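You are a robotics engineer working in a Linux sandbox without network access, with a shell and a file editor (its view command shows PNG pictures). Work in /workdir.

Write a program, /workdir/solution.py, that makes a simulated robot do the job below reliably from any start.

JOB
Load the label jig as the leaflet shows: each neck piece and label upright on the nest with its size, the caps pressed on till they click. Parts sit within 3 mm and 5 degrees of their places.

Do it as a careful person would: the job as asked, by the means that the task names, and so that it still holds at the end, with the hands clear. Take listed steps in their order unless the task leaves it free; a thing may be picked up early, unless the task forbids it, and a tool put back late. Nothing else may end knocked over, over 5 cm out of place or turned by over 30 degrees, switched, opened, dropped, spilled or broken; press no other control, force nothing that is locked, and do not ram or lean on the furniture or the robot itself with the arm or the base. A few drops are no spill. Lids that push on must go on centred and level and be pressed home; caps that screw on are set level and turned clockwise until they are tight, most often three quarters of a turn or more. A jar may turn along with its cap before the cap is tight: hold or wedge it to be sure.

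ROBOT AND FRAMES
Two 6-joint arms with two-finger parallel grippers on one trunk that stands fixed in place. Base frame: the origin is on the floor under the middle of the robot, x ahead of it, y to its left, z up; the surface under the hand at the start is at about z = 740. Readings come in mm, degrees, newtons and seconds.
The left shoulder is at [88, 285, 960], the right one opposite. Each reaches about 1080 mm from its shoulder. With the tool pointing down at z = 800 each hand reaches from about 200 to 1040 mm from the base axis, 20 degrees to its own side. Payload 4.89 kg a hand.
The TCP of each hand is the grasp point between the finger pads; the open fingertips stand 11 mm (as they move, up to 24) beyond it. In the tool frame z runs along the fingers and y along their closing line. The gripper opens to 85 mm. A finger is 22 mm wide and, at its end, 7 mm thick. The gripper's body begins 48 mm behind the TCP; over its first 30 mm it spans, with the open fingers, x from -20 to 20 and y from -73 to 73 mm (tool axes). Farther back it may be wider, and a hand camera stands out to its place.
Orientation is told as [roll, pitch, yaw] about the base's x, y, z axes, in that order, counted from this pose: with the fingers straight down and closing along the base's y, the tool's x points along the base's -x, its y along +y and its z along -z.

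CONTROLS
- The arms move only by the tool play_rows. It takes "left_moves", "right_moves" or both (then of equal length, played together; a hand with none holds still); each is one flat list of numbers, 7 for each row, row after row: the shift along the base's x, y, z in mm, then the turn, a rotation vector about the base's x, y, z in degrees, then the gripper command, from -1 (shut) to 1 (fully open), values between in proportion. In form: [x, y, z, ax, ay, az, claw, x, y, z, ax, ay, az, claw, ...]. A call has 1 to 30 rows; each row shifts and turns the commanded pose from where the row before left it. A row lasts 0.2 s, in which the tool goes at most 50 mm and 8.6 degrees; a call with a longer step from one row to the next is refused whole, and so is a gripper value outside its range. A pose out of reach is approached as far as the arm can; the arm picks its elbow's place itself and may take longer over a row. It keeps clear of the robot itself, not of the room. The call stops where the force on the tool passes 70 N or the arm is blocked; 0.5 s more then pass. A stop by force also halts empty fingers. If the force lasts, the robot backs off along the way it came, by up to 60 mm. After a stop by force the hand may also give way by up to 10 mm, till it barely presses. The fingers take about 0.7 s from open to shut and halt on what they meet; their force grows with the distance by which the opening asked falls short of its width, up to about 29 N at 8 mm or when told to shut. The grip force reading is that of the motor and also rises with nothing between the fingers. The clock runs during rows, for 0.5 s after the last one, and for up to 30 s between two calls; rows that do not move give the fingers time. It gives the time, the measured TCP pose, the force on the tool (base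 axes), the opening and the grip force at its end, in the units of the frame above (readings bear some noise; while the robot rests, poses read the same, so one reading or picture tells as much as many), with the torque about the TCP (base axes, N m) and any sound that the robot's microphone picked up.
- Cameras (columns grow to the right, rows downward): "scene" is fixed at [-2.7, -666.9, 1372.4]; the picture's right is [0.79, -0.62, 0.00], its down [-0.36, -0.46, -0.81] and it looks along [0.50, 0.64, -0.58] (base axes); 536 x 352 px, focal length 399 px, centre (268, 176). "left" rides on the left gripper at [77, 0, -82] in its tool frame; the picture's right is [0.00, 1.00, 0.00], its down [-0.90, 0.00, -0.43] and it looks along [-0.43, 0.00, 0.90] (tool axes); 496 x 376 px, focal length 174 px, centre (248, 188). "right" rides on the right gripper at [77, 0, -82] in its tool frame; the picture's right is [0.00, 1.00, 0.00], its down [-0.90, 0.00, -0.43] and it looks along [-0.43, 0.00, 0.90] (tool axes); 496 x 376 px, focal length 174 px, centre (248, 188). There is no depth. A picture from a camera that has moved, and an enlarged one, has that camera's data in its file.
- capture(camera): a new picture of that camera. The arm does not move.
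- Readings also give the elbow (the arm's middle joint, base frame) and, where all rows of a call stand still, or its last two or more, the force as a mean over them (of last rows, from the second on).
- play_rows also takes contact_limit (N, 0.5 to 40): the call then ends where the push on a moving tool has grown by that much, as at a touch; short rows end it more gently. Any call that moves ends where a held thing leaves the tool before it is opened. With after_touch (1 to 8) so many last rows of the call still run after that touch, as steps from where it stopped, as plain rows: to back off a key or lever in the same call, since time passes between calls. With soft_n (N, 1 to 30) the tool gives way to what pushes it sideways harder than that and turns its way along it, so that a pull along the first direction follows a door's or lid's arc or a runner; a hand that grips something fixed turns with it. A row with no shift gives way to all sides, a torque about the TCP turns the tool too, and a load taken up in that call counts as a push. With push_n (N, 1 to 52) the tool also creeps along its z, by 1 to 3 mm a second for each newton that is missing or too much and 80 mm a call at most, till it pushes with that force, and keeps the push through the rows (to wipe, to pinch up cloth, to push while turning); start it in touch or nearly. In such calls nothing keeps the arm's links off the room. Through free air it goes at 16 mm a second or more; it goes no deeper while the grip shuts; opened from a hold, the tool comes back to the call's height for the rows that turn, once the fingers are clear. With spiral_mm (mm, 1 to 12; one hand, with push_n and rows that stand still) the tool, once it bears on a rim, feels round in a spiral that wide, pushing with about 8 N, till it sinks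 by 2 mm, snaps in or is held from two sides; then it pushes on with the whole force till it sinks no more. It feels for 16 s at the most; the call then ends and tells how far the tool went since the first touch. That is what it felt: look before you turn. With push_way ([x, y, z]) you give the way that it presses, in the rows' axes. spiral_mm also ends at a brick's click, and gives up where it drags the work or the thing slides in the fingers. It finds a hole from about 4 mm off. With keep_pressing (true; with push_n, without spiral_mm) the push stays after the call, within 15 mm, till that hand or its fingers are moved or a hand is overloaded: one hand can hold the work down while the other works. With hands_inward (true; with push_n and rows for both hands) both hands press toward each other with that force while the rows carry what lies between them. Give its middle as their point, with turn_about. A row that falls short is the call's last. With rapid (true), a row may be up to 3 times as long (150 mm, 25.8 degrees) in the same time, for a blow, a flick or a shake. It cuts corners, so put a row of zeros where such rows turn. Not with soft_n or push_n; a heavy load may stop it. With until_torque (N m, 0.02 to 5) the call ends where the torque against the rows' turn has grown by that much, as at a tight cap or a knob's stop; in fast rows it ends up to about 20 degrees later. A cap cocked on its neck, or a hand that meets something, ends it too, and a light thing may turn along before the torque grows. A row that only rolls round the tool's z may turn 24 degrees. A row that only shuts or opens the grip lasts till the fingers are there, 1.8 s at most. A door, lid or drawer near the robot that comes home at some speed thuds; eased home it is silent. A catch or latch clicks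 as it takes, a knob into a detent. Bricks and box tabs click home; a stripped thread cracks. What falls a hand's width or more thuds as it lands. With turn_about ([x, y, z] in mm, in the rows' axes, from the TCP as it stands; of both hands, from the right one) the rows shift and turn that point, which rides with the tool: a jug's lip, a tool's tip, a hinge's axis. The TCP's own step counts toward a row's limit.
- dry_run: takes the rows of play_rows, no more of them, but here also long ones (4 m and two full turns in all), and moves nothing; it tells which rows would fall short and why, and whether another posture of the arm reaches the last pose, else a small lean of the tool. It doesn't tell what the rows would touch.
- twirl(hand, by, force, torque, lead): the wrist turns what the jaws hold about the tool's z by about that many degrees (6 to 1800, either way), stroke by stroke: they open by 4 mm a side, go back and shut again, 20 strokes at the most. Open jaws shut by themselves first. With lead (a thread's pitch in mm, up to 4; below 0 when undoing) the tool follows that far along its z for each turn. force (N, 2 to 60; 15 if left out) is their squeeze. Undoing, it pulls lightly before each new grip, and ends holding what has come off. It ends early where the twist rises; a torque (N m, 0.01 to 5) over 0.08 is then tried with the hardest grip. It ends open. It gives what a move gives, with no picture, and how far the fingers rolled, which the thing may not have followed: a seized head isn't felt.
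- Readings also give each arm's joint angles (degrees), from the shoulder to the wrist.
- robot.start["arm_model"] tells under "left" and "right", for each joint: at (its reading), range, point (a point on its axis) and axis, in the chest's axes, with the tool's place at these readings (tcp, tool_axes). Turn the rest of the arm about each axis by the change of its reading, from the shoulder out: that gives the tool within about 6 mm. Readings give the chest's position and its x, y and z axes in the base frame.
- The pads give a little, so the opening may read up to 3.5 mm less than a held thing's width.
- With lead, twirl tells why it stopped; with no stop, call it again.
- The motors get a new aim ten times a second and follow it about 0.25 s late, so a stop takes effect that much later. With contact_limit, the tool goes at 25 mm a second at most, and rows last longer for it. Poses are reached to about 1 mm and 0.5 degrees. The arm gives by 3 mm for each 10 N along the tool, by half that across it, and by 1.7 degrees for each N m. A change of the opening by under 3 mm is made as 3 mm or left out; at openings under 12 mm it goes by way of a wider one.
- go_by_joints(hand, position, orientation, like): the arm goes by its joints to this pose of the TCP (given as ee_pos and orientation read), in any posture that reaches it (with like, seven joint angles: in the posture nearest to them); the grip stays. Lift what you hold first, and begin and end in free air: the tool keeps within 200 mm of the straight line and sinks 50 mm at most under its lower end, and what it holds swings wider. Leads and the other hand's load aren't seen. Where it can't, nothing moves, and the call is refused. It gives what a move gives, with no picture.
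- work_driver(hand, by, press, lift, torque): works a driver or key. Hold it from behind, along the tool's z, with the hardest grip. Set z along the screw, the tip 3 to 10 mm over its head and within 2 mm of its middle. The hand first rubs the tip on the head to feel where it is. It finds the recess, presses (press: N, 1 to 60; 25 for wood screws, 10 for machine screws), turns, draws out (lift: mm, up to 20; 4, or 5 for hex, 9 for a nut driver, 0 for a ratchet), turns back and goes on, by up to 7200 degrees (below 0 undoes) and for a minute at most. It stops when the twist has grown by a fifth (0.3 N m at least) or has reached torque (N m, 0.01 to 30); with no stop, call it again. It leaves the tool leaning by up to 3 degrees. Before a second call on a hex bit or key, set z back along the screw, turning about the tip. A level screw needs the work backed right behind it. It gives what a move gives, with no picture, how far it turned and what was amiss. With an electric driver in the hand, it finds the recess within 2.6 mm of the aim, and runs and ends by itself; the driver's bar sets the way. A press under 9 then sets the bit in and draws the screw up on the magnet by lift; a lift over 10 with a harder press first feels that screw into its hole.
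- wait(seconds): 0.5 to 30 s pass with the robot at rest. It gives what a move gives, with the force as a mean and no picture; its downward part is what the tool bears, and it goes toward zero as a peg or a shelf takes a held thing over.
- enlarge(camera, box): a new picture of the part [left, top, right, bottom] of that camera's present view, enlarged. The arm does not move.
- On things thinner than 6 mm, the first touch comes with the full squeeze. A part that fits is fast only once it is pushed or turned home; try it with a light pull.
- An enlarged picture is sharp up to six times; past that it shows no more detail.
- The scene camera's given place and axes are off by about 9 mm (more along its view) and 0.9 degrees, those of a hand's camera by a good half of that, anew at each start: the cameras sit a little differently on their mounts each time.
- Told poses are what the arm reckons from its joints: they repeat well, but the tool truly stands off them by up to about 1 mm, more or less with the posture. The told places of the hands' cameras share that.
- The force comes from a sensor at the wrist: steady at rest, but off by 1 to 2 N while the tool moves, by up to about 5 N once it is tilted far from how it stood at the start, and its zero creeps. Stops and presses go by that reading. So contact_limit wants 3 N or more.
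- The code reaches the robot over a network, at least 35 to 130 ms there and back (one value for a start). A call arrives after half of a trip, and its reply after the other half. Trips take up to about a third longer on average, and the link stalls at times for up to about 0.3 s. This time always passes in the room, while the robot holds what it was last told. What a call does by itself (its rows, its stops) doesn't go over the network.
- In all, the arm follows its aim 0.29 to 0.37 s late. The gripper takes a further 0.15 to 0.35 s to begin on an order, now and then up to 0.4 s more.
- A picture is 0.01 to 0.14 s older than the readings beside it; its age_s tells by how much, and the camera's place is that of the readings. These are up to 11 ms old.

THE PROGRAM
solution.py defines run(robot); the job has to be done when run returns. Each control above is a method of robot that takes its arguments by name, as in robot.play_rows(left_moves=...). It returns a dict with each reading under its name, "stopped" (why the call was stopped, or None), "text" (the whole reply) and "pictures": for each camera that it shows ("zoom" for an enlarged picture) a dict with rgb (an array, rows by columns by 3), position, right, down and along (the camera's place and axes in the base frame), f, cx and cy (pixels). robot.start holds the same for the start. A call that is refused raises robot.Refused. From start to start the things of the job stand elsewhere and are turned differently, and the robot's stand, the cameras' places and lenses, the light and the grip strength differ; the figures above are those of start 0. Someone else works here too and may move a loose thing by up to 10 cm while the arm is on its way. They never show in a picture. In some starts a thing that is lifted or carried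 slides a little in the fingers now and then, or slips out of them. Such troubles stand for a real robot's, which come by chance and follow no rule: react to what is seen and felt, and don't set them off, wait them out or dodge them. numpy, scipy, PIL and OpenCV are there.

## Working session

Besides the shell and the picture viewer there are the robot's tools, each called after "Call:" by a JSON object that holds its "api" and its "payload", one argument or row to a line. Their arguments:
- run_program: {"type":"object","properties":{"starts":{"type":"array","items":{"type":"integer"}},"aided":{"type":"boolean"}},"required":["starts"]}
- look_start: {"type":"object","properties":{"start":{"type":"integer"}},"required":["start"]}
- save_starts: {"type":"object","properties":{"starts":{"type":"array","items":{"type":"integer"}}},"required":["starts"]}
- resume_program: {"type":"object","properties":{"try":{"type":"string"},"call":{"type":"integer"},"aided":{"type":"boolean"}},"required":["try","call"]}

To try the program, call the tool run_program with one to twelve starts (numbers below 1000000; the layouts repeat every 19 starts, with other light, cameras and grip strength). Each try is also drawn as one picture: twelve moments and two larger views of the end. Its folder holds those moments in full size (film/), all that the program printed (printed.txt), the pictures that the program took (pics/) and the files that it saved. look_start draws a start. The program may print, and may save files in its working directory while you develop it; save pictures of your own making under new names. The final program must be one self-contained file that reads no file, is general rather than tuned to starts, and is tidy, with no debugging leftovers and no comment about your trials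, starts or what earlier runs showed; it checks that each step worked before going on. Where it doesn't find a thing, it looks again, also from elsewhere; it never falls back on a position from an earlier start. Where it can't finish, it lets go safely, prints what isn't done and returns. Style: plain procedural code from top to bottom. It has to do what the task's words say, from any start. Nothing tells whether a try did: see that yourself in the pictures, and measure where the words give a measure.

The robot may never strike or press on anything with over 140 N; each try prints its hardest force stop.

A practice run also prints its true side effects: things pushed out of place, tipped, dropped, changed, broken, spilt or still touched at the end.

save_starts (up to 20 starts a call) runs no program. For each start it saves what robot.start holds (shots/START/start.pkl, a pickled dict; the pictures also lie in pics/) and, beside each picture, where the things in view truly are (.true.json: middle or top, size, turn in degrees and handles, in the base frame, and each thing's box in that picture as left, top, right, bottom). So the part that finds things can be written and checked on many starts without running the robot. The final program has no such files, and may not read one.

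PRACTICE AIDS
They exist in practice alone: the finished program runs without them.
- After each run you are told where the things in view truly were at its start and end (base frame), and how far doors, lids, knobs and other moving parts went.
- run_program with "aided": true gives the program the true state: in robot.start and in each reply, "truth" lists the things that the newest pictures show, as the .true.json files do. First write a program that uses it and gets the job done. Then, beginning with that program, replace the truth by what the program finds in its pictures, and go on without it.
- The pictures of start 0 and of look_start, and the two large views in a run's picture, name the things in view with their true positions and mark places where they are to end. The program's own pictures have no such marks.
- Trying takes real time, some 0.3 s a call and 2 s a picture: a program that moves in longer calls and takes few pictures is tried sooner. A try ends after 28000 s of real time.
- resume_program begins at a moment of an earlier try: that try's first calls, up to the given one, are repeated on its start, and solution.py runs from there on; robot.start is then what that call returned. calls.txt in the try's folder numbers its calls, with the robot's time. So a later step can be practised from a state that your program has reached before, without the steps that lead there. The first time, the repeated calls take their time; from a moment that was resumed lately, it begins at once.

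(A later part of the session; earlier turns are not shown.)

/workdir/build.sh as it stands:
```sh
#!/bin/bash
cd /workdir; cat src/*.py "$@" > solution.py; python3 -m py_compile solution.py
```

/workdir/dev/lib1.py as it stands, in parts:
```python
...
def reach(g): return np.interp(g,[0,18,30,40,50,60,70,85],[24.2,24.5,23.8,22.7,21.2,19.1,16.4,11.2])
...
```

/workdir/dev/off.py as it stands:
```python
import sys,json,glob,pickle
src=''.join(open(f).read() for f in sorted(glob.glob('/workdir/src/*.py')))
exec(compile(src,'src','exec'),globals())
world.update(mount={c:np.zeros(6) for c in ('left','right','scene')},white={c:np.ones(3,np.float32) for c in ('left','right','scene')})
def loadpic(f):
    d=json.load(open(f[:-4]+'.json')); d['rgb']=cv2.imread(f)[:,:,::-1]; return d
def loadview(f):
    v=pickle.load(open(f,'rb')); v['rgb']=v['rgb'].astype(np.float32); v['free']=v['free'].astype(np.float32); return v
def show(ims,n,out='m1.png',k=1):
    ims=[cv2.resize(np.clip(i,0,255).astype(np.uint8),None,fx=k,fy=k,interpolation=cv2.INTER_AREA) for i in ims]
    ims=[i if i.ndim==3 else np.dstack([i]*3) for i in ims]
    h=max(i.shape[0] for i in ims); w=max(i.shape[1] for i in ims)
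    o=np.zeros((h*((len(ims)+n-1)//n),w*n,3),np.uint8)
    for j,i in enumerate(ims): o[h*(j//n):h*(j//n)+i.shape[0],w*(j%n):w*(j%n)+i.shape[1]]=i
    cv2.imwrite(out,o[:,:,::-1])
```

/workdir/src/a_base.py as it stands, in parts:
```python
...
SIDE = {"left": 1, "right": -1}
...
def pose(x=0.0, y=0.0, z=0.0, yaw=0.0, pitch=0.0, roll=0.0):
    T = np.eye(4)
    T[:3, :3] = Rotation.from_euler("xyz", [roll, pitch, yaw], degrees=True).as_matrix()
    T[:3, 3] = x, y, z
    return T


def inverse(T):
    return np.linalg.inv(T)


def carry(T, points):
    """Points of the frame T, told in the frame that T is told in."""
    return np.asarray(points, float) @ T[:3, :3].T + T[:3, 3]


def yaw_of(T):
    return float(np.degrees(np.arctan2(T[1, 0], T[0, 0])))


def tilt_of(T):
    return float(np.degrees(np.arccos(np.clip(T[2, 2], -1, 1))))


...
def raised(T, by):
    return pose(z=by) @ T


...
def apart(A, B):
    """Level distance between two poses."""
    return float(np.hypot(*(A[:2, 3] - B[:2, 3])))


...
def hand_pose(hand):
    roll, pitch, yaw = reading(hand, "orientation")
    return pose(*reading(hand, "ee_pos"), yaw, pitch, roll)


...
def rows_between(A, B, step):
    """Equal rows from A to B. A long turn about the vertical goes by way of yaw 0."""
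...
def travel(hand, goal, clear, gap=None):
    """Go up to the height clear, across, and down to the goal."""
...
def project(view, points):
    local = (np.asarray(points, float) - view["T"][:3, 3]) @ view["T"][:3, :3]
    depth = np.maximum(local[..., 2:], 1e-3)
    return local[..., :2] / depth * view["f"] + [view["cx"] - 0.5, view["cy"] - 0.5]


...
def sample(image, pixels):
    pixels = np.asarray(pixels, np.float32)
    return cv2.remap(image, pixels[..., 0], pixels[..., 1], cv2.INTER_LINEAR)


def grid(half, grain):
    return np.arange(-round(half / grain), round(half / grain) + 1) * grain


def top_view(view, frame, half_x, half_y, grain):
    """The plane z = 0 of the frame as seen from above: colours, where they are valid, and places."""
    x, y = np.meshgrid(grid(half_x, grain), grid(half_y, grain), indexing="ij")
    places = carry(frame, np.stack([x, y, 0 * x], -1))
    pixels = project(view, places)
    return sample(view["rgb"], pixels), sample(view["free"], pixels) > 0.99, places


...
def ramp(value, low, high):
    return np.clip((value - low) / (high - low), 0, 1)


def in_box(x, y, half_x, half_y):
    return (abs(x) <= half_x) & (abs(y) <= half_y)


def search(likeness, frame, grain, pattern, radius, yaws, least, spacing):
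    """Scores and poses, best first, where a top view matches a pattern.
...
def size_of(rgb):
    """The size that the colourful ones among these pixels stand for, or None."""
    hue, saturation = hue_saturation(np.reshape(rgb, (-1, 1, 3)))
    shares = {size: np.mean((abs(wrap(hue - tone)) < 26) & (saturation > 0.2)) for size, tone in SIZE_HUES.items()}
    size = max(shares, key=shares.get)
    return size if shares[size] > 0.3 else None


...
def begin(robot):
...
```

Call:
{"api": "run_program", "payload": {
  "starts": [0,7],
  "aided": true
}}

```text
start 0: the program crashed; ended at 48 s after 29 calls; force stops 0; side effects: none; picture: runs/011_start0/film.png
truly, at the start (base frame, mm): label jig plate middle [445.0, 50.0, 757.0], turned -90.0 degrees; silicone pad middle [368.0, 414.0, 752.0], turned -90.0 degrees; small neck piece middle [535.0, 277.0, 756.0], turned -90.0 degrees; small neck label middle [385.0, -147.0, 755.0], turned -90.0 degrees; silicone pad middle [368.0, 276.0, 752.0], turned -90.0 degrees; medium neck piece middle [452.0, 277.0, 756.0], turned -90.0 degrees; medium neck label middle [525.0, -147.0, 755.0], turned -90.0 degrees; silicone pad middle [282.0, 414.0, 752.0], turned -90.0 degrees; large neck piece middle [535.0, 413.0, 756.0], turned -90.0 degrees; large neck label middle [315.0, -147.0, 755.0], turned -90.0 degrees; silicone pad middle [259.0, 276.0, 752.0], turned 116.0 degrees; extra large neck piece middle [452.0, 413.0, 756.0], turned -90.0 degrees; extra large neck label middle [455.0, -147.0, 755.0], turned -90.0 degrees; window guide middle [407.0, -289.0, 765.0], turned -178.0 degrees; window guide middle [410.0, -350.0, 765.0], turned 0.0 degrees; clamp cap middle [593.0, -168.0, 749.0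], turned 46.0 degrees
truly, at the end (base frame, mm): label jig plate middle [445.0, 50.0, 757.0], turned -90.0 degrees; silicone pad middle [368.0, 414.0, 752.0], turned -90.0 degrees; small neck piece middle [535.0, 277.0, 756.0], turned -90.0 degrees; small neck label middle [385.0, -147.0, 755.0], turned -90.0 degrees; silicone pad middle [368.0, 276.0, 752.0], turned -90.0 degrees; medium neck piece middle [452.0, 277.0, 756.0], turned -90.0 degrees; medium neck label middle [525.0, -147.0, 755.0], turned -90.0 degrees; silicone pad middle [282.0, 414.0, 752.0], turned -90.0 degrees; large neck piece middle [535.0, 413.0, 756.0], turned -90.0 degrees; large neck label middle [315.0, -147.0, 755.0], turned -90.0 degrees; silicone pad middle [259.0, 276.0, 752.0], turned 116.0 degrees; extra large neck piece middle [452.0, 413.0, 756.0], turned -90.0 degrees; extra large neck label middle [455.0, -147.0, 755.0], turned -90.0 degrees; window guide middle [407.0, -289.0, 765.0], turned -178.0 degrees; window guide middle [410.0, -350.0, 765.0], turned 0.0 degrees; clamp cap middle [593.0, -168.0, 749.0], turned 46.0 degrees
left [-5.8  0.7  1.2 -0.3 -0.   0.8] [445.1  50.1 751.5] 0.14 [1.02 1.01 0.97]
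Traceback (most recent call last):
  File "solution.py", line 410, in run
    T=pose(*carry(P,[x,y,85]),yaw); travel(hand,T,0,gap=70 if n>1 else 62)
                                    ~~~~~~^^^^^^^^^^^^^^^^^^^^^^^^^^^^^^^^
  File "solution.py", line 152, in travel
    raise Trouble(f"the {hand} hand does not reach {np.round(goal[:3, 3])}")
<run_path>.Trouble: the left hand does not reach [259. 440. 837.]

start 7: the program ran to its end; ended at 96 s after 60 calls; force stops 0; side effects: none; picture: runs/011_start7/film.png
truly, at the start (base frame, mm): label jig plate middle [545.0, -100.0, 757.0], turned -90.0 degrees; silicone pad middle [468.0, 264.0, 752.0], turned -90.0 degrees; small neck piece middle [635.0, 127.0, 756.0], turned -90.0 degrees; small neck label middle [485.0, -297.0, 755.0], turned -90.0 degrees; silicone pad middle [468.0, 126.0, 752.0], turned -90.0 degrees; medium neck piece middle [552.0, 127.0, 756.0], turned -90.0 degrees; medium neck label middle [625.0, -297.0, 755.0], turned -90.0 degrees; silicone pad middle [358.0, 284.0, 752.0], turned 30.0 degrees; large neck piece middle [635.0, 263.0, 756.0], turned -90.0 degrees; large neck label middle [415.0, -297.0, 755.0], turned -90.0 degrees; silicone pad middle [382.0, 126.0, 752.0], turned -90.0 degrees; extra large neck piece middle [552.0, 263.0, 756.0], turned -90.0 degrees; extra large neck label middle [555.0, -297.0, 755.0], turned -90.0 degrees; window guide middle [510.0, -425.0, 765.0], turned 0.0 degrees; window guide middle [510.0, -500.0, 765.0], turned 0.0 degrees; clamp cap middle [685.0, -397.0, 748.0], turned -8.0 degrees
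truly, at the end (base frame, mm): label jig plate middle [545.0, -100.0, 757.0], turned -90.0 degrees; silicone pad middle [468.0, 264.0, 752.0], turned -90.0 degrees; small neck piece middle [635.0, 127.0, 756.0], turned -90.0 degrees; small neck label middle [485.0, -297.0, 755.0], turned -90.0 degrees; silicone pad middle [468.0, 126.0, 752.0], turned -90.0 degrees; medium neck piece middle [552.0, 127.0, 756.0], turned -90.0 degrees; medium neck label middle [625.0, -297.0, 755.0], turned -90.0 degrees; silicone pad middle [358.0, 284.0, 752.0], turned 30.0 degrees; large neck piece middle [635.0, 263.0, 756.0], turned -90.0 degrees; large neck label middle [415.0, -297.0, 755.0], turned -90.0 degrees; silicone pad middle [382.0, 126.0, 752.0], turned -90.0 degrees; extra large neck piece middle [552.0, 263.0, 756.0], turned -90.0 degrees; extra large neck label middle [555.0, -297.0, 755.0], turned -90.0 degrees; window guide middle [510.0, -425.0, 765.0], turned 0.0 degrees; window guide middle [510.0, -500.0, 765.0], turned 0.0 degrees; clamp cap middle [685.0, -397.0, 748.0], turned -8.0 degrees
left [-0.4  0.7 -0.1 -0.1 -0.3  0.3] [544.7 -99.9 752.2] 0.36 [1.03 1.01 0.96]
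right [-6.  -1.   2.6  0.2  0.3  0. ] [545.1 -99.6 751.7] 0.15 [1.02 1.01 0.97]
[([140, -297, -4], -8.0, 0)]
```

```bash
cd /workdir; cat > dev/d2.py <<'E'
def run(robot):
    begin(robot)
    out=open('reach.txt','w')
    for hand in SIDE:
      s=SIDE[hand]
      travel(hand,pose(450,s*350,900),0)
      for z in (772,850):
        for yaw in (0,90,-90):
          print(hand,z,yaw,file=out)
          for x in (300,270,240,210):
            line=''
            for y in (150,250,330,400,470,540):
                rows=rows_between(hand_pose(hand),pose(x,s*y,z,yaw),45)
                r=robot.dry_run(**{hand+'_moves':[float(v) for row in rows for v in (*row,1)]})
                line+=' | '+r['text'].replace('\n',' ')
            print(x,line,file=out)
E
./build.sh dev/d2.py
```

```text
(no output)
```

Call:
{"api": "run_program", "payload": {
  "starts": [0]
}}

```text
start 0: the program ran to its end; ended at 20 s after 290 calls; force stops 0; side effects: none; picture: runs/012_start0/film.png
truly, at the start (base frame, mm): label jig plate middle [445.0, 50.0, 757.0], turned -90.0 degrees; silicone pad middle [368.0, 414.0, 752.0], turned -90.0 degrees; small neck piece middle [535.0, 277.0, 756.0], turned -90.0 degrees; small neck label middle [385.0, -147.0, 755.0], turned -90.0 degrees; silicone pad middle [368.0, 276.0, 752.0], turned -90.0 degrees; medium neck piece middle [452.0, 277.0, 756.0], turned -90.0 degrees; medium neck label middle [525.0, -147.0, 755.0], turned -90.0 degrees; silicone pad middle [282.0, 414.0, 752.0], turned -90.0 degrees; large neck piece middle [535.0, 413.0, 756.0], turned -90.0 degrees; large neck label middle [315.0, -147.0, 755.0], turned -90.0 degrees; silicone pad middle [259.0, 276.0, 752.0], turned 116.0 degrees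; extra large neck piece middle [452.0, 413.0, 756.0], turned -90.0 degrees; extra large neck label middle [455.0, -147.0, 755.0], turned -90.0 degrees; window guide middle [407.0, -289.0, 765.0], turned -178.0 degrees; window guide middle [410.0, -350.0, 765.0], turned 0.0 degrees; clamp cap middle [593.0, -168.0, 749.0], turned 46.0 degrees
truly, at the end (base frame, mm): label jig plate middle [445.0, 50.0, 757.0], turned -90.0 degrees; silicone pad middle [368.0, 414.0, 752.0], turned -90.0 degrees; small neck piece middle [535.0, 277.0, 756.0], turned -90.0 degrees; small neck label middle [385.0, -147.0, 755.0], turned -90.0 degrees; silicone pad middle [368.0, 276.0, 752.0], turned -90.0 degrees; medium neck piece middle [452.0, 277.0, 756.0], turned -90.0 degrees; medium neck label middle [525.0, -147.0, 755.0], turned -90.0 degrees; silicone pad middle [282.0, 414.0, 752.0], turned -90.0 degrees; large neck piece middle [535.0, 413.0, 756.0], turned -90.0 degrees; large neck label middle [315.0, -147.0, 755.0], turned -90.0 degrees; silicone pad middle [259.0, 276.0, 752.0], turned 116.0 degrees; extra large neck piece middle [452.0, 413.0, 756.0], turned -90.0 degrees; extra large neck label middle [455.0, -147.0, 755.0], turned -90.0 degrees; window guide middle [407.0, -289.0, 765.0], turned -178.0 degrees; window guide middle [410.0, -350.0, 765.0], turned 0.0 degrees; clamp cap middle [593.0, -168.0, 749.0], turned 46.0 degrees
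```

```bash
cd /workdir; f=$(ls -d runs/* | tail -1)/reach.txt; tr '|' '\n' < $f | sed 's/[0-9.]\+/N/g' | sort | uniq -c | sort -rn | cut -c1-420 | head -12
```

```text
     97  every row is in reach 
     48 N  
     12  every row is in reach
      9  right hand would fall short: row N (row N: the arm would meet the robot's body; short by N mm and N degrees; no clear posture reaches the last pose from here; it does with the tool turned by [-N, N, N] degrees about the base axes) 
      8  left hand would fall short: row N, N, N (row N: the arm would meet the robot's body; short by N mm and N degrees; no clear posture reaches the last pose from here; it does with the tool turned by [N, N, N] degrees about the base axes) 
      8  left hand would fall short: row N (row N: the arm would meet the robot's body; short by N mm and N degrees; no clear posture reaches the last pose from here; it does with the tool turned by [N, N, N] degrees about the base axes) 
      8  left hand would fall short: row N (row N: the arm would meet the robot's body; short by N mm and N degrees; no clear posture reaches the last pose from here; it does with the tool turned by [-N, N, N] degrees about the base axes) 
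      7  right hand would fall short: row N, N (row N: the arm would meet the robot's body; short by N mm and N degrees; another posture of the arm reaches the last pose) 
      7  left hand would fall short: row N, N (row N: the arm would meet the robot's body; short by N mm and N degrees; no clear posture reaches the last pose from here; it does with the tool turned by [N, N, N] degrees about the base axes) 
      7  left hand would fall short: row N, N (row N: the arm would meet the robot's body; short by N mm and N degrees; another posture of the arm reaches the last pose) 
      6  right hand would fall short: row N, N, N, N, N (row N: the arm would meet the robot's body; short by N mm and N degrees; no clear posture reaches the last pose from here) 
      6  right hand would fall short: row N, N, N, N (row N: the arm would meet the robot's body; short by N mm and N degrees; another posture of the arm reaches the last pose) 
```

```bash
cd /workdir; python3 - <<'E'
import re
for l in open('runs/012_start0/reach.txt'):
    if '|' not in l: print(l.strip(),'   y=150,250,330,400,470,540'); continue
    p=l.split('|'); o=[]
    for t in p[1:]:
        if 'every' in t: o.append('ok')
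        else:
            m=re.search(r'turned by (\[.*?\])',t)
            o.append(('P' if 'another' in t else 'X')+(m.group(1).replace(' ','') if m else '')+('' if "robot's body" in t else '?'))
    print('  ',p[0],' '.join(f'{x:12s}' for x in o))
E
```

```text
left 772 0    y=150,250,330,400,470,540
   300   ok           ok           X[-11.0,11.0,0.0] P            X[-11.0,11.0,0.0] X[-15.0,0.0,0.0]
   270   ok           X[-15.0,0.0,0.0] P            P            P            P           
   240   ok           X[-15.0,0.0,0.0] P            X[-11.0,11.0,0.0] P            P           
   210   ok           P            X[0.0,15.0,0.0] X[0.0,15.0,0.0] X[-11.0,11.0,0.0] P           
left 772 90    y=150,250,330,400,470,540
   300   ok           ok           X[0.0,-15.0,0.0] P            X[-11.0,11.0,0.0] X[-15.0,0.0,0.0]
   270   ok           X[0.0,-15.0,0.0] P            P            P            P           
   240   ok           X[-15.0,0.0,0.0] P            X[11.0,11.0,0.0] P            P           
   210   X            X            X            X            X            X           
left 772 -90    y=150,250,330,400,470,540
   300   ok           ok           X[0.0,15.0,0.0] P            X[0.0,15.0,0.0] X[0.0,15.0,0.0]
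   270   ok           X[0.0,15.0,0.0] P            P            P            P           
   240   ok           X[0.0,15.0,0.0] P            X[11.0,11.0,0.0] P            P           
   210   X            X            X            X            X            X           
left 850 0    y=150,250,330,400,470,540
   300   ok           ok           ok           ok           ok           ok          
   270   ok           ok           ok           X[-11.0,11.0,0.0] X[-15.0,0.0,0.0] ok          
   240   ok           ok           X[0.0,15.0,0.0] X[0.0,15.0,0.0] X[-11.0,11.0,0.0] X[-15.0,0.0,0.0]
   210   ok           X[0.0,15.0,0.0] X[0.0,30.0,0.0] X[0.0,30.0,0.0] X[0.0,30.0,0.0] X[-11.0,11.0,0.0]
left 850 90    y=150,250,330,400,470,540
   300   ok           ok           ok           ok           ok           ok          
   270   ok           ok           ok           X[-11.0,11.0,0.0] X[-15.0,0.0,0.0] ok          
   240   ok           ok           X[0.0,15.0,0.0] X[-11.0,11.0,0.0] X[-11.0,11.0,0.0] X[-15.0,0.0,0.0]
   210   ok           ok           X[11.0,11.0,0.0] X[0.0,30.0,0.0] X[-21.0,21.0,0.0] X[-11.0,11.0,0.0]
left 850 -90    y=150,250,330,400,470,540
   300   ok           ok           ok           ok           ok           ok          
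   270   ok           ok           ok           X[0.0,15.0,0.0] X[0.0,15.0,0.0] ok          
   240   ok           ok           X[0.0,15.0,0.0] X[0.0,15.0,0.0] X[0.0,15.0,0.0] X[0.0,15.0,0.0]
   210   ok           ok           X[11.0,11.0,0.0] X[0.0,30.0,0.0] X[0.0,15.0,0.0] X[0.0,15.0,0.0]
right 772 0    y=150,250,330,400,470,540
   300   ok           ok           X[-15.0,0.0,0.0] P            X[-15.0,0.0,0.0] X[-15.0,0.0,0.0]
   270   ok           ok           P            P            P            P           
   240   ok           X[-15.0,0.0,0.0] P            X[-15.0,0.0,0.0] P            P           
   210   ok           P            X[-21.0,21.0,0.0] X[-11.0,11.0,0.0] X[0.0,15.0,0.0] P           
right 772 90    y=150,250,330,400,470,540
   300   ok           ok           X[0.0,-15.0,0.0] P            X[-11.0,-11.0,0.0] X[0.0,-15.0,0.0]
   270   ok           X[0.0,-15.0,0.0] P            P            P            P           
   240   ok           X[-15.0,0.0,0.0] P            X[-15.0,0.0,0.0] P            P           
   210   X            X            X            X            X            X           
right 772 -90    y=150,250,330,400,470,540
   300   ok           ok           X[0.0,15.0,0.0] P            X[0.0,15.0,0.0] X[0.0,15.0,0.0]
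   270   ok           X[0.0,15.0,0.0] P            P            P            P           
   240   ok           X[0.0,15.0,0.0] P            X[-15.0,0.0,0.0] P            P           
   210   X            X            X            X            X            X           
right 850 0    y=150,250,330,400,470,540
   300   ok           ok           ok           ok           ok           ok          
   270   ok           ok           ok           X[-11.0,11.0,0.0] X[-11.0,11.0,0.0] ok          
   240   ok           ok           X[-15.0,0.0,0.0] X[-11.0,11.0,0.0] X[0.0,15.0,0.0] X[-15.0,0.0,0.0]
   210   ok           X[-15.0,0.0,0.0] X[-30.0,0.0,0.0] X[-21.0,21.0,0.0] X[-21.0,21.0,0.0] X[0.0,15.0,0.0]
right 850 90    y=150,250,330,400,470,540
   300   ok           ok           ok           ok           ok           ok          
   270   ok           ok           ok           X[-11.0,-11.0,0.0] X[-11.0,11.0,0.0] ok          
   240   ok           ok           X[-11.0,-11.0,0.0] X[-11.0,11.0,0.0] X[-15.0,0.0,0.0] X[-15.0,0.0,0.0]
   210   ok           ok           X[-11.0,11.0,0.0] X[-21.0,21.0,0.0] X[0.0,15.0,0.0] X[0.0,15.0,0.0]
right 850 -90    y=150,250,330,400,470,540
   300   ok           ok           ok           ok           ok           ok          
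   270   ok           ok           ok           X[0.0,15.0,0.0] X[0.0,15.0,0.0] ok          
   240   ok           ok           X[0.0,15.0,0.0] X[0.0,15.0,0.0] X[0.0,15.0,0.0] X[0.0,15.0,0.0]
   210   ok           ok           X[-11.0,11.0,0.0] X[0.0,30.0,0.0] X[0.0,30.0,0.0] X[0.0,15.0,0.0]
```

```bash
cd /workdir; cat > dev/d2.py <<'E'
def run(robot):
    begin(robot)
    out=open('reach.txt','w')
    for hand,other in (('right','left'),('left','right')):
      s=-SIDE[hand]
      for pk in ((480,560,1150),(600,420,1250),(430,700,1020)):
        travel(hand,pose(450,-s*200,950),0)
        travel(other,pose(pk[0],s*pk[1],pk[2]),0)
        travel(hand,pose(420,s*50,880),0)
        for z,yaw in ((772,90),(772,-90),(850,0)):
          print(hand,pk,z,yaw,file=out)
          for x in (300,260,220):
            line=''
            for y in (150,250,330,400,470,540):
                rows=rows_between(hand_pose(hand),pose(x,s*y,z,yaw),45)
                r=robot.dry_run(**{hand+'_moves':[float(v) for row in rows for v in (*row,1)]})
                line+=' | '+r['text'].replace('\n',' ')
            print(x,line,file=out)
E
./build.sh dev/d2.py
cat > dev/reach.py <<'E'
import re,sys
for l in open(sys.argv[1]):
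    if '|' not in l: print('\n'+l.strip(),end=': '); continue
    p=l.split('|'); o=[]
    for t in p[1:]:
        o.append('o' if 'every' in t else 'B' if "robot's body" in t else 'A' if 'other' in t.split(';')[0] else '?')
    print(p[0]+''.join(o),end='  ')
E
```

```text
(no output)
```

Call:
{"api": "run_program", "payload": {
  "starts": [0]
}}

```text
start 0: the program crashed; ended at 12 s after 59 calls; force stops 0; side effects: none; picture: runs/013_start0/film.png
truly, at the start (base frame, mm): label jig plate middle [445.0, 50.0, 757.0], turned -90.0 degrees; silicone pad middle [368.0, 414.0, 752.0], turned -90.0 degrees; small neck piece middle [535.0, 277.0, 756.0], turned -90.0 degrees; small neck label middle [385.0, -147.0, 755.0], turned -90.0 degrees; silicone pad middle [368.0, 276.0, 752.0], turned -90.0 degrees; medium neck piece middle [452.0, 277.0, 756.0], turned -90.0 degrees; medium neck label middle [525.0, -147.0, 755.0], turned -90.0 degrees; silicone pad middle [282.0, 414.0, 752.0], turned -90.0 degrees; large neck piece middle [535.0, 413.0, 756.0], turned -90.0 degrees; large neck label middle [315.0, -147.0, 755.0], turned -90.0 degrees; silicone pad middle [259.0, 276.0, 752.0], turned 116.0 degrees; extra large neck piece middle [452.0, 413.0, 756.0], turned -90.0 degrees; extra large neck label middle [455.0, -147.0, 755.0], turned -90.0 degrees; window guide middle [407.0, -289.0, 765.0], turned -178.0 degrees; window guide middle [410.0, -350.0, 765.0], turned 0.0 degrees; clamp cap middle [593.0, -168.0, 749.0], turned 46.0 degrees
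truly, at the end (base frame, mm): label jig plate middle [445.0, 50.0, 757.0], turned -90.0 degrees; silicone pad middle [368.0, 414.0, 752.0], turned -90.0 degrees; small neck piece middle [535.0, 277.0, 756.0], turned -90.0 degrees; small neck label middle [385.0, -147.0, 755.0], turned -90.0 degrees; silicone pad middle [368.0, 276.0, 752.0], turned -90.0 degrees; medium neck piece middle [452.0, 277.0, 756.0], turned -90.0 degrees; medium neck label middle [525.0, -147.0, 755.0], turned -90.0 degrees; silicone pad middle [282.0, 414.0, 752.0], turned -90.0 degrees; large neck piece middle [535.0, 413.0, 756.0], turned -90.0 degrees; large neck label middle [315.0, -147.0, 755.0], turned -90.0 degrees; silicone pad middle [259.0, 276.0, 752.0], turned 116.0 degrees; extra large neck piece middle [452.0, 413.0, 756.0], turned -90.0 degrees; extra large neck label middle [455.0, -147.0, 755.0], turned -90.0 degrees; window guide middle [407.0, -289.0, 765.0], turned -178.0 degrees; window guide middle [410.0, -350.0, 765.0], turned 0.0 degrees; clamp cap middle [593.0, -168.0, 749.0], turned 46.0 degrees
Traceback (most recent call last):
  File "solution.py", line 390, in run
    travel(other,pose(pk[0],s*pk[1],pk[2]),0)
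    ~~~~~~^^^^^^^^^^^^^^^^^^^^^^^^^^^^^^^^^^^
  File "solution.py", line 150, in travel
    raise Trouble(f"the {hand} hand was stopped on its way: {stopped}")
<run_path>.Trouble: the left hand was stopped on its way: stopped in row 5 (left hand): the arm was blocked; the commanded pose is now the measured one
```

```bash
cd /workdir; f=$(ls -d runs/* | tail -1)/reach.txt; python3 dev/reach.py $f; echo; tr '|' '\n' < $f | grep -o '(row [^;]*' | sed 's/[0-9.]\+/N/g' | sort | uniq -c
```

```text
right (480, 560, 1150) 772 90: 300  oooAo?  260  ooAAAA  220  oAAAAA  
right (480, 560, 1150) 772 -90: 300  oooAo?  260  ooAAAA  220  oAAAAA  
right (480, 560, 1150) 850 0: 300  oAAo??  260  oAAAA?  220  oAAAAA  
      5 (row N: joint N at its end (N is at the shoulder)
     31 (row N: the arm would meet the other arm
```

```bash
cd /workdir
python3 - <<'E'
exec(open('dev/off.py').read())
ims=[]
for n in ['left_survey','right_survey','right_mid-150','right_mid50','right_cap0_0','right_label0','right_guide','left_close0','left_close4']:
    v=loadview(f'runs/011_start7/{n}.pkl'); ims.append(v['rgb']*(.5+.5*v['free'][...,None])+(1-v['free'][...,None])*[0,0,90])
show(ims,3,k=.8)
E
```

```text
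(no output)
```

View /workdir/m1.png

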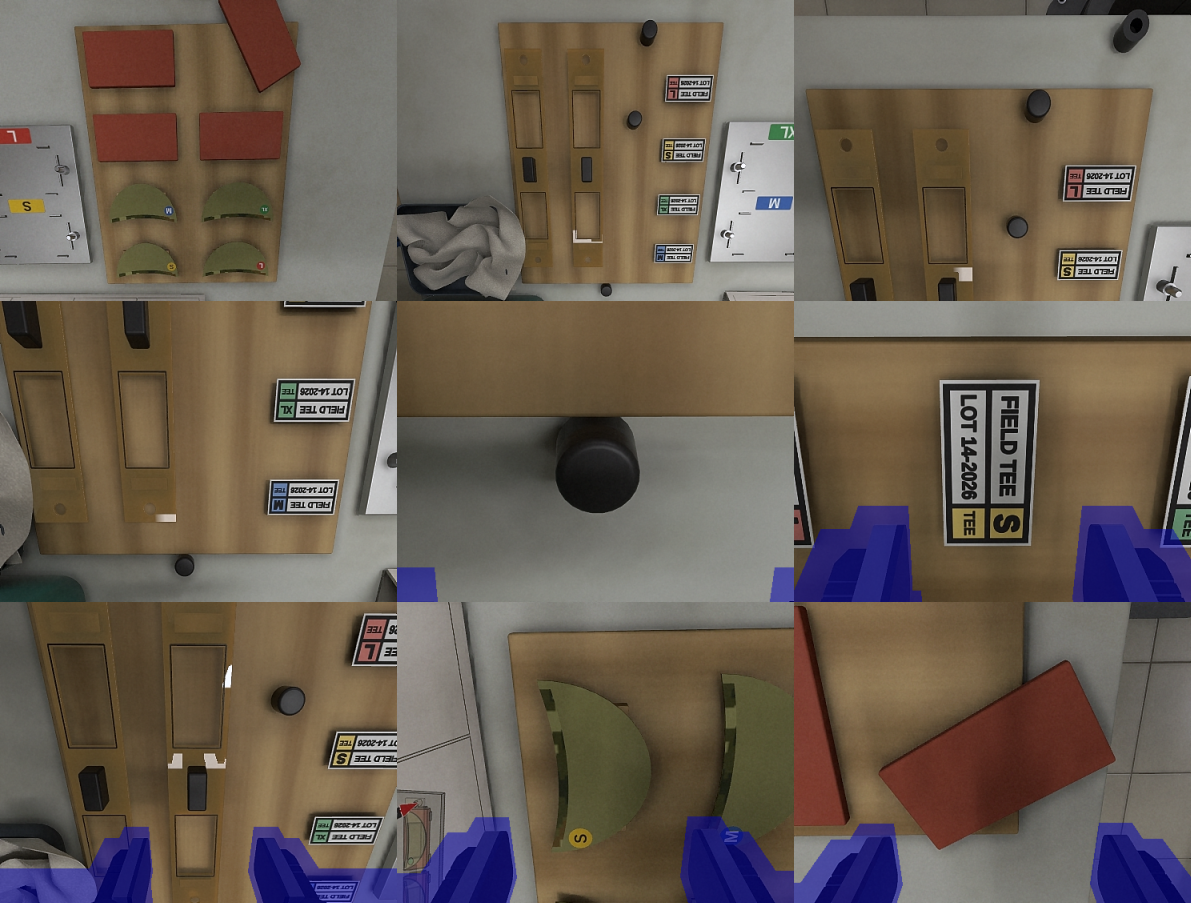

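```bash
cd /workdir; python3 - <<'E'
exec(open('dev/off.py').read())
def tv(v,T,hx,hy,g,step=5):
    rgb,valid,_=top_view(v,T,hx,hy,g); im=np.ascontiguousarray(np.clip(rgb*1.5,0,255).astype(np.uint8).transpose(1,0,2)[::-1])
    for x in range(-200,200,step):
        j=int(round((x+hx)/g)); cv2.line(im,(j,0),(j,6),(0,0,255)); 
        if x%(2*step)==0: cv2.putText(im,str(x),(j-10,17),0,.35,(0,0,255))
        i=int(round((hy-x)/g)); cv2.line(im,(0,i),(6,i),(0,0,255))
        if x%(2*step)==0: cv2.putText(im,str(x),(8,i+4),0,.35,(0,0,255))
    return im
v=loadview('runs/011_start7/right_label0.pkl'); P=v['plate']
a=tv(v,P@pose(-60,-197,3.3,-90),33,19,.11)
for n,(x,y) in (('right_label0',(-60,-197)),('right_label1',(80,-197))):
  v=loadview(f'runs/011_start7/{n}.pkl')
  rgb,_,_=top_view(v,P@pose(x,y,3.3,-90),33,19,.05); g=rgb.max(-1)
  for prof,h in ((g[:,380+200:380+220].mean(1),33),(g[660-500:660-490].mean(0),19)):
    d=ndimage.gaussian_filter1d(prof,3,order=1); i=[k for k in range(1,len(d)-1) if abs(d[k])>1.5 and abs(d[k])>=max(abs(d[k-1]),abs(d[k+1]))]
    print(n,[(round(k*.05-h,2),'+' if d[k]>0 else '-') for k in i])
v=loadview('runs/011_start7/left_close0.pkl'); P=v['plate']
b=tv(v,P@pose(90,227,4.5,-90),56,33,.19)
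v=loadview('runs/011_start7/left_close1.pkl')
c=tv(v,P@pose(7,363,4.5,-90),56,33,.19)
v=loadview('runs/011_start7/right_mid50.pkl'); P=v['plate']
d=tv(v,P@pose(-35+75,-325,6,0),66,28,.22)
rgb,_,_=top_view(v,P@pose(-35,-325,6,0),140,30,.05); g=rgb.max(-1)
for prof,h in ((g[:,500:700].mean(1),140),(g[2800+1000:2800+1400].mean(0),30)):
    e=ndimage.gaussian_filter1d(prof,4,order=2); print([round(k*.05-h,2) for k in range(1,len(e)-1) if e[k]>.15 and e[k]>=max(e[k-1],e[k+1])])
show([a,b,c,d],2)
E
```

```text
right_label0 [(-28.3, '+'), (-27.25, '-'), (-25.25, '+'), (12.0, '-'), (13.75, '+'), (24.9, '-'), (27.0, '+'), (27.95, '-')]
right_label0 [(-14.4, '+'), (-13.5, '-'), (-11.45, '+'), (-1.3, '-'), (0.55, '+'), (0.95, '-'), (10.8, '-'), (12.8, '+'), (13.75, '-')]
right_label1 [(-28.45, '+'), (-27.2, '-'), (-25.25, '+'), (12.3, '-'), (14.1, '+'), (25.5, '-'), (27.4, '+'), (28.5, '-')]
right_label1 [(-14.4, '+'), (-13.5, '-'), (-11.5, '+'), (-1.85, '+'), (-1.4, '-'), (0.4, '+'), (10.75, '-'), (12.8, '+'), (13.7, '-')]
[-13.5, 13.15, 26.95, 91.25, 133.85]
[-16.9, 17.55]
```

View /workdir/m1.png

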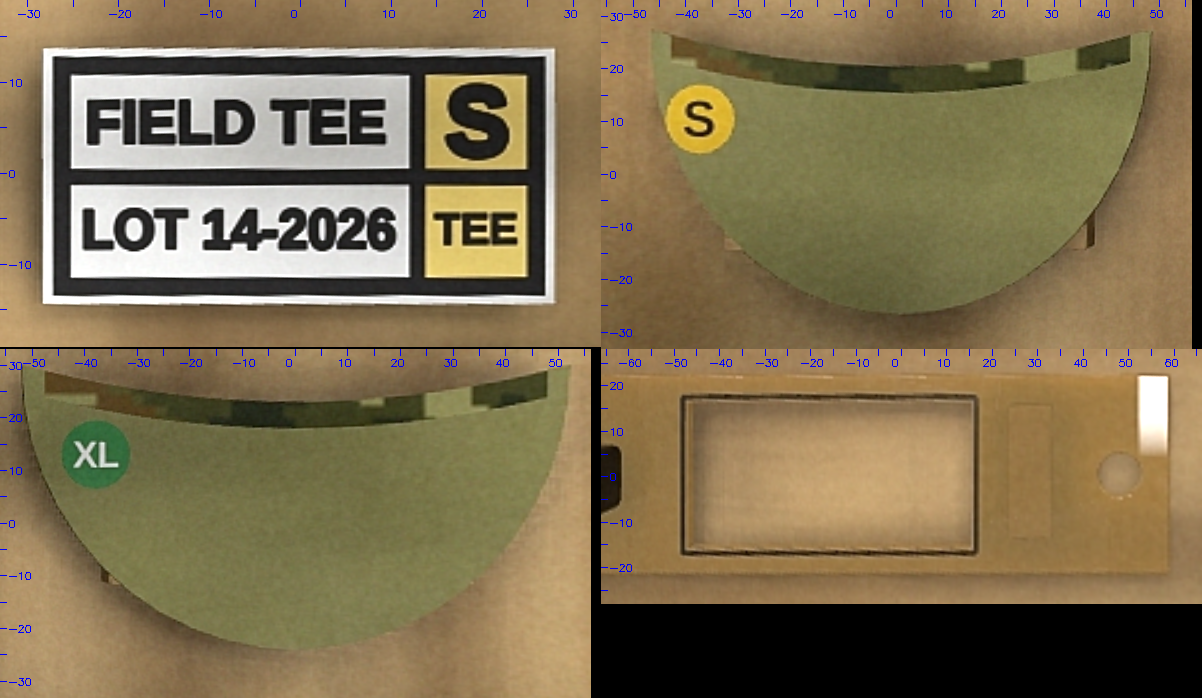

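```bash
cd /workdir; cat > src/b_see.py <<'E'
# ---------------------------------------------------------------- what the parts look like

PAD_HALF = (54.0, 28.0)
NECK_HALF_WIDTH = {"S": 47.5, "M": 49.0, "L": 50.5, "XL": 52.0, None: 49.75}
LABEL_HALF_LENGTH = {"S": 28.1, "M": 28.4, "L": 28.7, "XL": 29.0, None: 28.55}
CAP_RADIUS, CAP_HEIGHT = 9.0, 17.0


def redness(rgb):
    return ramp(rgb[..., 0] / (rgb[..., 1] + 3), 1.45, 2.1)


def oliveness(rgb):
    red, green, blue = np.moveaxis(rgb + 1, -1, 0)
    return np.minimum(ramp(green / red, 0.8, 0.97), ramp(green / blue, 1.15, 1.55))


def darkness(rgb, width):
    """How much darker each pixel is than what lies round it, for things narrower than width pixels."""
    value = rgb.max(-1).astype(np.float32)
    around = cv2.morphologyEx(value, cv2.MORPH_CLOSE, np.ones((int(width) | 1,) * 2, np.uint8))
    return 1 - (value + 1) / (around + 1)


def likeness(kind, rgb, grain):
    """How much each pixel, grain mm wide, looks like a part of this kind."""
    if kind == "pad":
        return redness(rgb)
    if kind == "neck piece":
        return oliveness(rgb)
    if kind == "cap":
        return ramp(darkness(rgb, 45 / grain), 0.25, 0.6)
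    return ramp(darkness(rgb, max(3, 5 / grain)), 0.08, 0.5)


def in_neck(x, y, grown):
    inside = np.hypot(x / (50 + grown), (y - 27) / (54 + grown)) <= 1
    return inside & (y <= 21 + grown + 6 * (x / 50) ** 2)


def pad_pattern(x, y):
    return in_box(x, y, 53, 27), in_box(x, y, 62, 36) & ~in_box(x, y, 56, 30)


def neck_pattern(x, y):
    return in_neck(x, y, -1), in_neck(x, y, 8) & ~in_neck(x, y, 2)


def label_pattern(x, y):
    return in_box(x, y, 27, 13), in_box(x, y, 36, 22) & ~in_box(x, y, 31, 17)


def guide_pattern(x, y):
    x = abs(x) - 60
    return (in_box(x, y, 33.6, 18.7) & ~in_box(x, y, 30.6, 15.7),
            in_box(x, y, 37, 22) & ~in_box(x, y, 35, 20) | in_box(x, y, 27, 12))


def cap_pattern(x, y):
    return np.hypot(x, y) < 8, abs(np.hypot(x, y) - 18) < 2.5


# For each kind: its pattern, the pattern's radius, the turns to try, the height of the pattern over
# the underside, the least score of a find and the least distance between two parts.
SEARCH = {
    "pad": (pad_pattern, 74, range(0, 180, 4), 7, 0.55, 45),
    "neck piece": (neck_pattern, 70, range(0, 360, 5), 1.5, 0.55, 35),
    "guide": (guide_pattern, 102, np.arange(0, 180, 1.5), 3, 0.15, 36),
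    "cap": (cap_pattern, 22, [0], 9, 0.4, 15),
    "label": (label_pattern, 44, range(0, 180, 5), 0, 0.25, 24),
}


def spot(view, kind, centre, half):
    """Rough poses, best first, of the parts of a kind that lie within half of the centre and as high."""
    pattern, radius, yaws, height, least, spacing = SEARCH[kind]
    frame = pose(*centre[:2], centre[2] + height)
    grain = 1.0 if kind in ("guide", "label") else 1.5
    rgb, valid, _ = top_view(view, frame, half + radius, half + radius, grain)
    alike = likeness(kind, rgb, grain) * valid
    found = search(alike, frame, grain, pattern, radius, yaws, least, spacing)
    return [raised(T, -height) for _, T in found if apart(T, frame) < half * 1.42]


def trace(corners, spacing, closed=True):
    """Points along a chain of corners, and the chain's direction at each."""
    corners = np.asarray(corners, float)
    points, tangents = [], []
    for a, b in zip(corners, np.roll(corners, -1, 0) if closed else corners[1:]):
        length = np.linalg.norm(b - a)
        count = max(1, round(length / spacing))
        points += [a + (b - a) * (i + 0.5) / count for i in range(count)]
        tangents += [(b - a) / length] * count
    return np.array(points), np.array(tangents)


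def oblong(x0, x1, half_y, z, spacing):
    """The sides of an oblong, anticlockwise and short of its corners."""
    points, tangents = trace([(x0, -half_y, z), (x1, -half_y, z), (x1, half_y, z), (x0, half_y, z)], spacing)
    keep = np.maximum(half_y - abs(points[:, 1]), np.minimum(points[:, 0] - x0, x1 - points[:, 0])) > 2.5
    return points[keep], tangents[keep]


def outline(kind, size, view, T):
    """The part's outline in this view as points and directions in its own frame."""
    if kind == "label":
        return oblong(2.1 - LABEL_HALF_LENGTH[size], LABEL_HALF_LENGTH[size] - 2.1, 12.15, 0.3, 1.5)
    if kind == "guide":
        windows = oblong(27.85, 92.15, 17.2, 3, 3), oblong(-92.15, -27.85, 17.2, 3, 3)
        return [np.concatenate(both) for both in zip(*windows)]
    if kind == "cap":
        angles = np.radians(np.arange(0, 360, 7.5))
        body = np.array([(r * np.cos(a), r * np.sin(a), z) for a in angles
                         for r, z in ((CAP_RADIUS, 0), (CAP_RADIUS, 15), (8.4, 16.4), (7, CAP_HEIGHT))])
        hull = cv2.convexHull(project(view, carry(T, body)).astype(np.float32), clockwise=True, returnPoints=False)
        return trace(body[hull.ravel()], 1.2)
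    if kind == "pad":
        (points, tangents), low, high = oblong(-PAD_HALF[0], PAD_HALF[0], PAD_HALF[1], 0, 3), 0.6, 7.5
    else:
        half = NECK_HALF_WIDTH[size]
        rim = [(-half * np.cos(a), 27 - 54 * np.sin(a), 0) for a in np.linspace(0, np.pi, 50)]
        hem = [(half * u, 20.8 + 6.2 * u * u, 0) for u in np.linspace(0.94, -0.94, 40)]
        (points, tangents), low, high = trace(rim + hem, 3), 0.0, 1.5
    facing = np.cross(tangents, carry(inverse(T), view["T"][:3, 3]) - points)[:, 2] < 0
    points[:, 2] = np.where(facing, low, high)
    return points, tangents


def find_edges(view, image, T, points, tangents, reach, line):
    """Look across the outline, reach mm either way, for its edge or for the middle of its dark line.

    Gives the points that are in sight, the pixel found for each, the direction across, the mm in a
    pixel, and whether anything was found there.
    """
    pixels = project(view, carry(T, points))
    along = project(view, carry(T, points + 0.1 * tangents)) - pixels
    across = along[:, ::-1] * [-1, 1] / (np.linalg.norm(along, axis=1, keepdims=True) + 1e-9)
    scale = (carry(T, points) - view["T"][:3, 3]) @ view["T"][:3, 2] / view["f"]
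    offsets = grid(reach / np.median(scale) + 4, 0.5)
    rays = pixels[:, None] + across[:, None] * offsets[None, :, None]
    seen = sample(view["free"], rays).min(1) > 0.99
    if line:
        strength = ndimage.gaussian_filter1d(sample(image, rays), max(1.5, 0.9 / np.median(scale)), axis=1)
    else:
        strength = -8 * ndimage.gaussian_filter1d(sample(image, rays), 2.5, axis=1, order=1)
    rows = np.arange(len(points))
    nearness = 1 - 0.4 * (offsets / offsets[-1]) ** 2
    peak = (strength * nearness)[:, 7:-7].argmax(1) + 7
    near = peak[:, None] + np.arange(-6, 7)
    if line:
        weights = np.maximum(strength[rows[:, None], near] - 0.7 * strength[rows, peak][:, None], 1e-6)
        shift = (weights * offsets[near]).sum(1) / weights.sum(1)
    else:
        colours = sample(view["rgb"], rays)[rows[:, None], near]
        step = colours[:, :2].mean(1) - colours[:, -2:].mean(1)
        inside = ((colours - colours[:, -2:].mean(1)[:, None]) * step[:, None]).sum(-1) / (
            (step ** 2).sum(-1, keepdims=True) + 1e-6)
        shift = offsets[peak] + (np.clip(inside, 0, 1).sum(1) - 6.5) * 0.5
    found = strength[rows, peak] > 0.25
    return [v[seen] for v in (points, pixels + across * shift[:, None], across, scale, found)]


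def fit(views, kind, size, T, slack, reaches=(5, 2.5, 1.2)):
    """Refine a part's pose from its outline. slack: how far (mm, degrees) x, y, z, yaw, pitch, roll may be off.

    Gives the pose and the share of the outline in sight that the pictures bear out.
    """
    images = [likeness(kind, view["rgb"], np.linalg.norm(T[:3, 3] - view["T"][:3, 3]) / view["f"])
              for view in views]
    first, change = T, np.zeros(6)
    for reach in reaches:
        edges = [find_edges(view, image, T, *outline(kind, size, view, T), reach, kind in ("guide", "label"))
                 for view, image in zip(views, images)]
        found = np.concatenate([edge[4] for edge in edges])
        if found.sum() < 15:
            return first, 0.0

        def misfit(v):
            return np.concatenate([
                ((project(view, carry(first @ pose(*v), points)) - pixels) * across).sum(1) * scale
                for view, (points, pixels, across, scale, _) in zip(views, edges)])[found]

        def cost(v):
            error = misfit(v) / (reach / 5)
            return np.concatenate([np.sign(error) * np.sqrt(np.log1p(error ** 2)) * 0.5, v / slack])
        change = least_squares(cost, change, x_scale=np.minimum(slack, 1)).x
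        T = first @ pose(*change)
    return T, float((abs(misfit(change)) < 0.5).sum() / len(found))


def marked_size(view, kind, T):
    """The size that the coloured mark on a neck piece or label names, or None."""
    mark = (pose(-38.5, 10.3, 1.5), 4.2, 4.2) if kind == "neck piece" else (pose(19.6, 0, 0.3), 4.5, 10)
    rgb, valid, _ = top_view(view, T @ mark[0], *mark[1:], 0.4)
    if valid.mean() < 0.4:
        return None
    rgb = rgb[valid]
    return size_of(rgb[rgb.max(-1) >= np.percentile(rgb.max(-1), 25)])


E
cat > dev/t1.py <<'E'
exec(open('dev/off.py').read())
import time
def draw(v,kind,size,T):
    im=np.ascontiguousarray(np.clip(v['rgb']*1.4,0,255).astype(np.uint8))
    for p in project(v,carry(T,outline(kind,size,v,T)[0])): cv2.circle(im,(int(round(p[0])),int(round(p[1]))),1,(0,255,255),-1)
    return im
def f(T): return np.round([*T[:3,3],yaw_of(T),tilt_of(T)],1).tolist()
if __name__=='__main__':
  d='runs/011_start7/'
  for n,kinds in (('left_survey',(('pad',748),('neck piece',755))),('right_survey',(('guide',755),('label',755),('cap',748)))):
    v=loadview(d+n+'.pkl'); P=v['plate']; c=carry(P,[-50,SIDE[v['camera']]*310,0])
    for k,z in kinds:
        t=time.time(); r=spot(v,k,[*c[:2],z],260); print(k,round(time.time()-t,1),[f(T)[:4] for T in r])
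  ims=[]
  for n,k,c in (('left_close0','neck piece',(635,127,755)),('left_close1','neck piece',(552,263,755)),('left_close2','pad',(468,126,748)),('left_close4','pad',(358,284,748)),('right_label0','label',(485,-297,755)),('right_label1','label',(625,-297,755)),('right_guide','guide',(510,-425,755)),('right_cap0_0','cap',(685,-397,740))):
    v=loadview(d+n+'.pkl'); T=spot(v,k,c,25)[0]; t=time.time()
    size=None
    if k in('neck piece','label'):
        size=marked_size(v,k,T)
        if size is None: T=T@pose(yaw=180); size=marked_size(v,k,T)
    T,s=fit([v],k,size,T,[8,8,8,8,8,8] if k!='cap' else [8,8,8,.01,.01,.01]); print(n,size,c,f(T),round(s,2),round(time.time()-t,2)); ims.append(draw(v,k,size,T))
  show(ims,4,k=.7)
E
python3 dev/t1.py
```

```text
pad 0.3 [[384.7, 125.8, 748.0, 92.0], [468.7, 125.8, 748.0, 92.0], [468.7, 263.8, 748.0, 92.0], [360.7, 281.8, 748.0, 32.0]]
neck piece 0.4 [[551.2, 263.8, 755.0, -90.0], [552.7, 127.3, 755.0, -90.0], [635.2, 128.8, 755.0, -90.0], [633.7, 263.8, 755.0, -90.0]]
guide 1.9 [[511.0, -499.7, 755.0, 0.0], [511.0, -423.7, 755.0, 0.0], [391.0, -499.7, 755.0, 0.0], [520.0, -287.7, 755.0, 1.5], [451.0, -287.7, 755.0, 0.0], [391.0, -424.7, 755.0, 0.0], [595.0, -246.7, 755.0, 90.0], [630.0, -498.7, 755.0, 0.0], [630.0, -422.7, 755.0, 1.5]]
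label 0.6 [[625.0, -296.7, 755.0, 90.0], [485.0, -300.7, 755.0, 90.0], [415.0, -296.7, 755.0, 90.0], [554.0, -296.7, 755.0, 90.0], [625.0, -320.7, 755.0, 90.0], [415.0, -320.7, 755.0, 90.0], [554.0, -320.7, 755.0, 90.0], [625.0, -271.7, 755.0, 90.0], [555.0, -272.7, 755.0, 90.0], [415.0, -272.7, 755.0, 90.0], [484.0, -324.7, 755.0, 90.0]]
cap 0.0 [[362.5, -352.7, 748.0, 0.0], [680.5, -396.2, 748.0, 0.0], [509.5, -501.2, 748.0, 0.0], [452.5, -364.7, 748.0, 0.0], [562.0, -618.2, 748.0, 0.0], [674.5, -684.2, 748.0, 0.0], [562.0, -682.7, 748.0, 0.0], [673.0, -621.2, 748.0, 0.0], [560.5, -657.2, 748.0, 0.0], [509.5, -424.7, 748.0, 0.0], [643.0, -687.2, 748.0, 0.0], [559.0, -642.2, 748.0, 0.0], [625.0, -576.2, 748.0, 0.0], [680.5, -637.7, 748.0, 0.0], [625.0, -246.2, 748.0, 0.0], [484.0, -246.2, 748.0, 0.0]]
left_close0 S (635, 127, 755) [633.5, 127.9, 753.1, -89.5, 0.6] 0.91 0.02
left_close1 XL (552, 263, 755) [552.2, 261.9, 753.0, -89.6, 0.9] 0.9 0.02
left_close2 None (468, 126, 748) [467.1, 126.2, 747.0, 90.4, 0.4] 0.97 0.02
left_close4 None (358, 284, 748) [357.0, 283.8, 747.4, 30.3, 0.7] 0.99 0.01
right_label0 S (485, -297, 755) [485.4, -296.6, 754.5, -89.9, 0.4] 1.0 0.02
right_label1 M (625, -297, 755) [625.3, -296.6, 754.2, -89.8, 0.3] 1.0 0.02
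right_guide None (510, -425, 755) [510.1, -423.8, 754.4, 0.2, 0.3] 1.0 0.02
right_cap0_0 None (685, -397, 740) [686.0, -395.9, 737.9, -0.0, 0.0] 0.7 0.04
```

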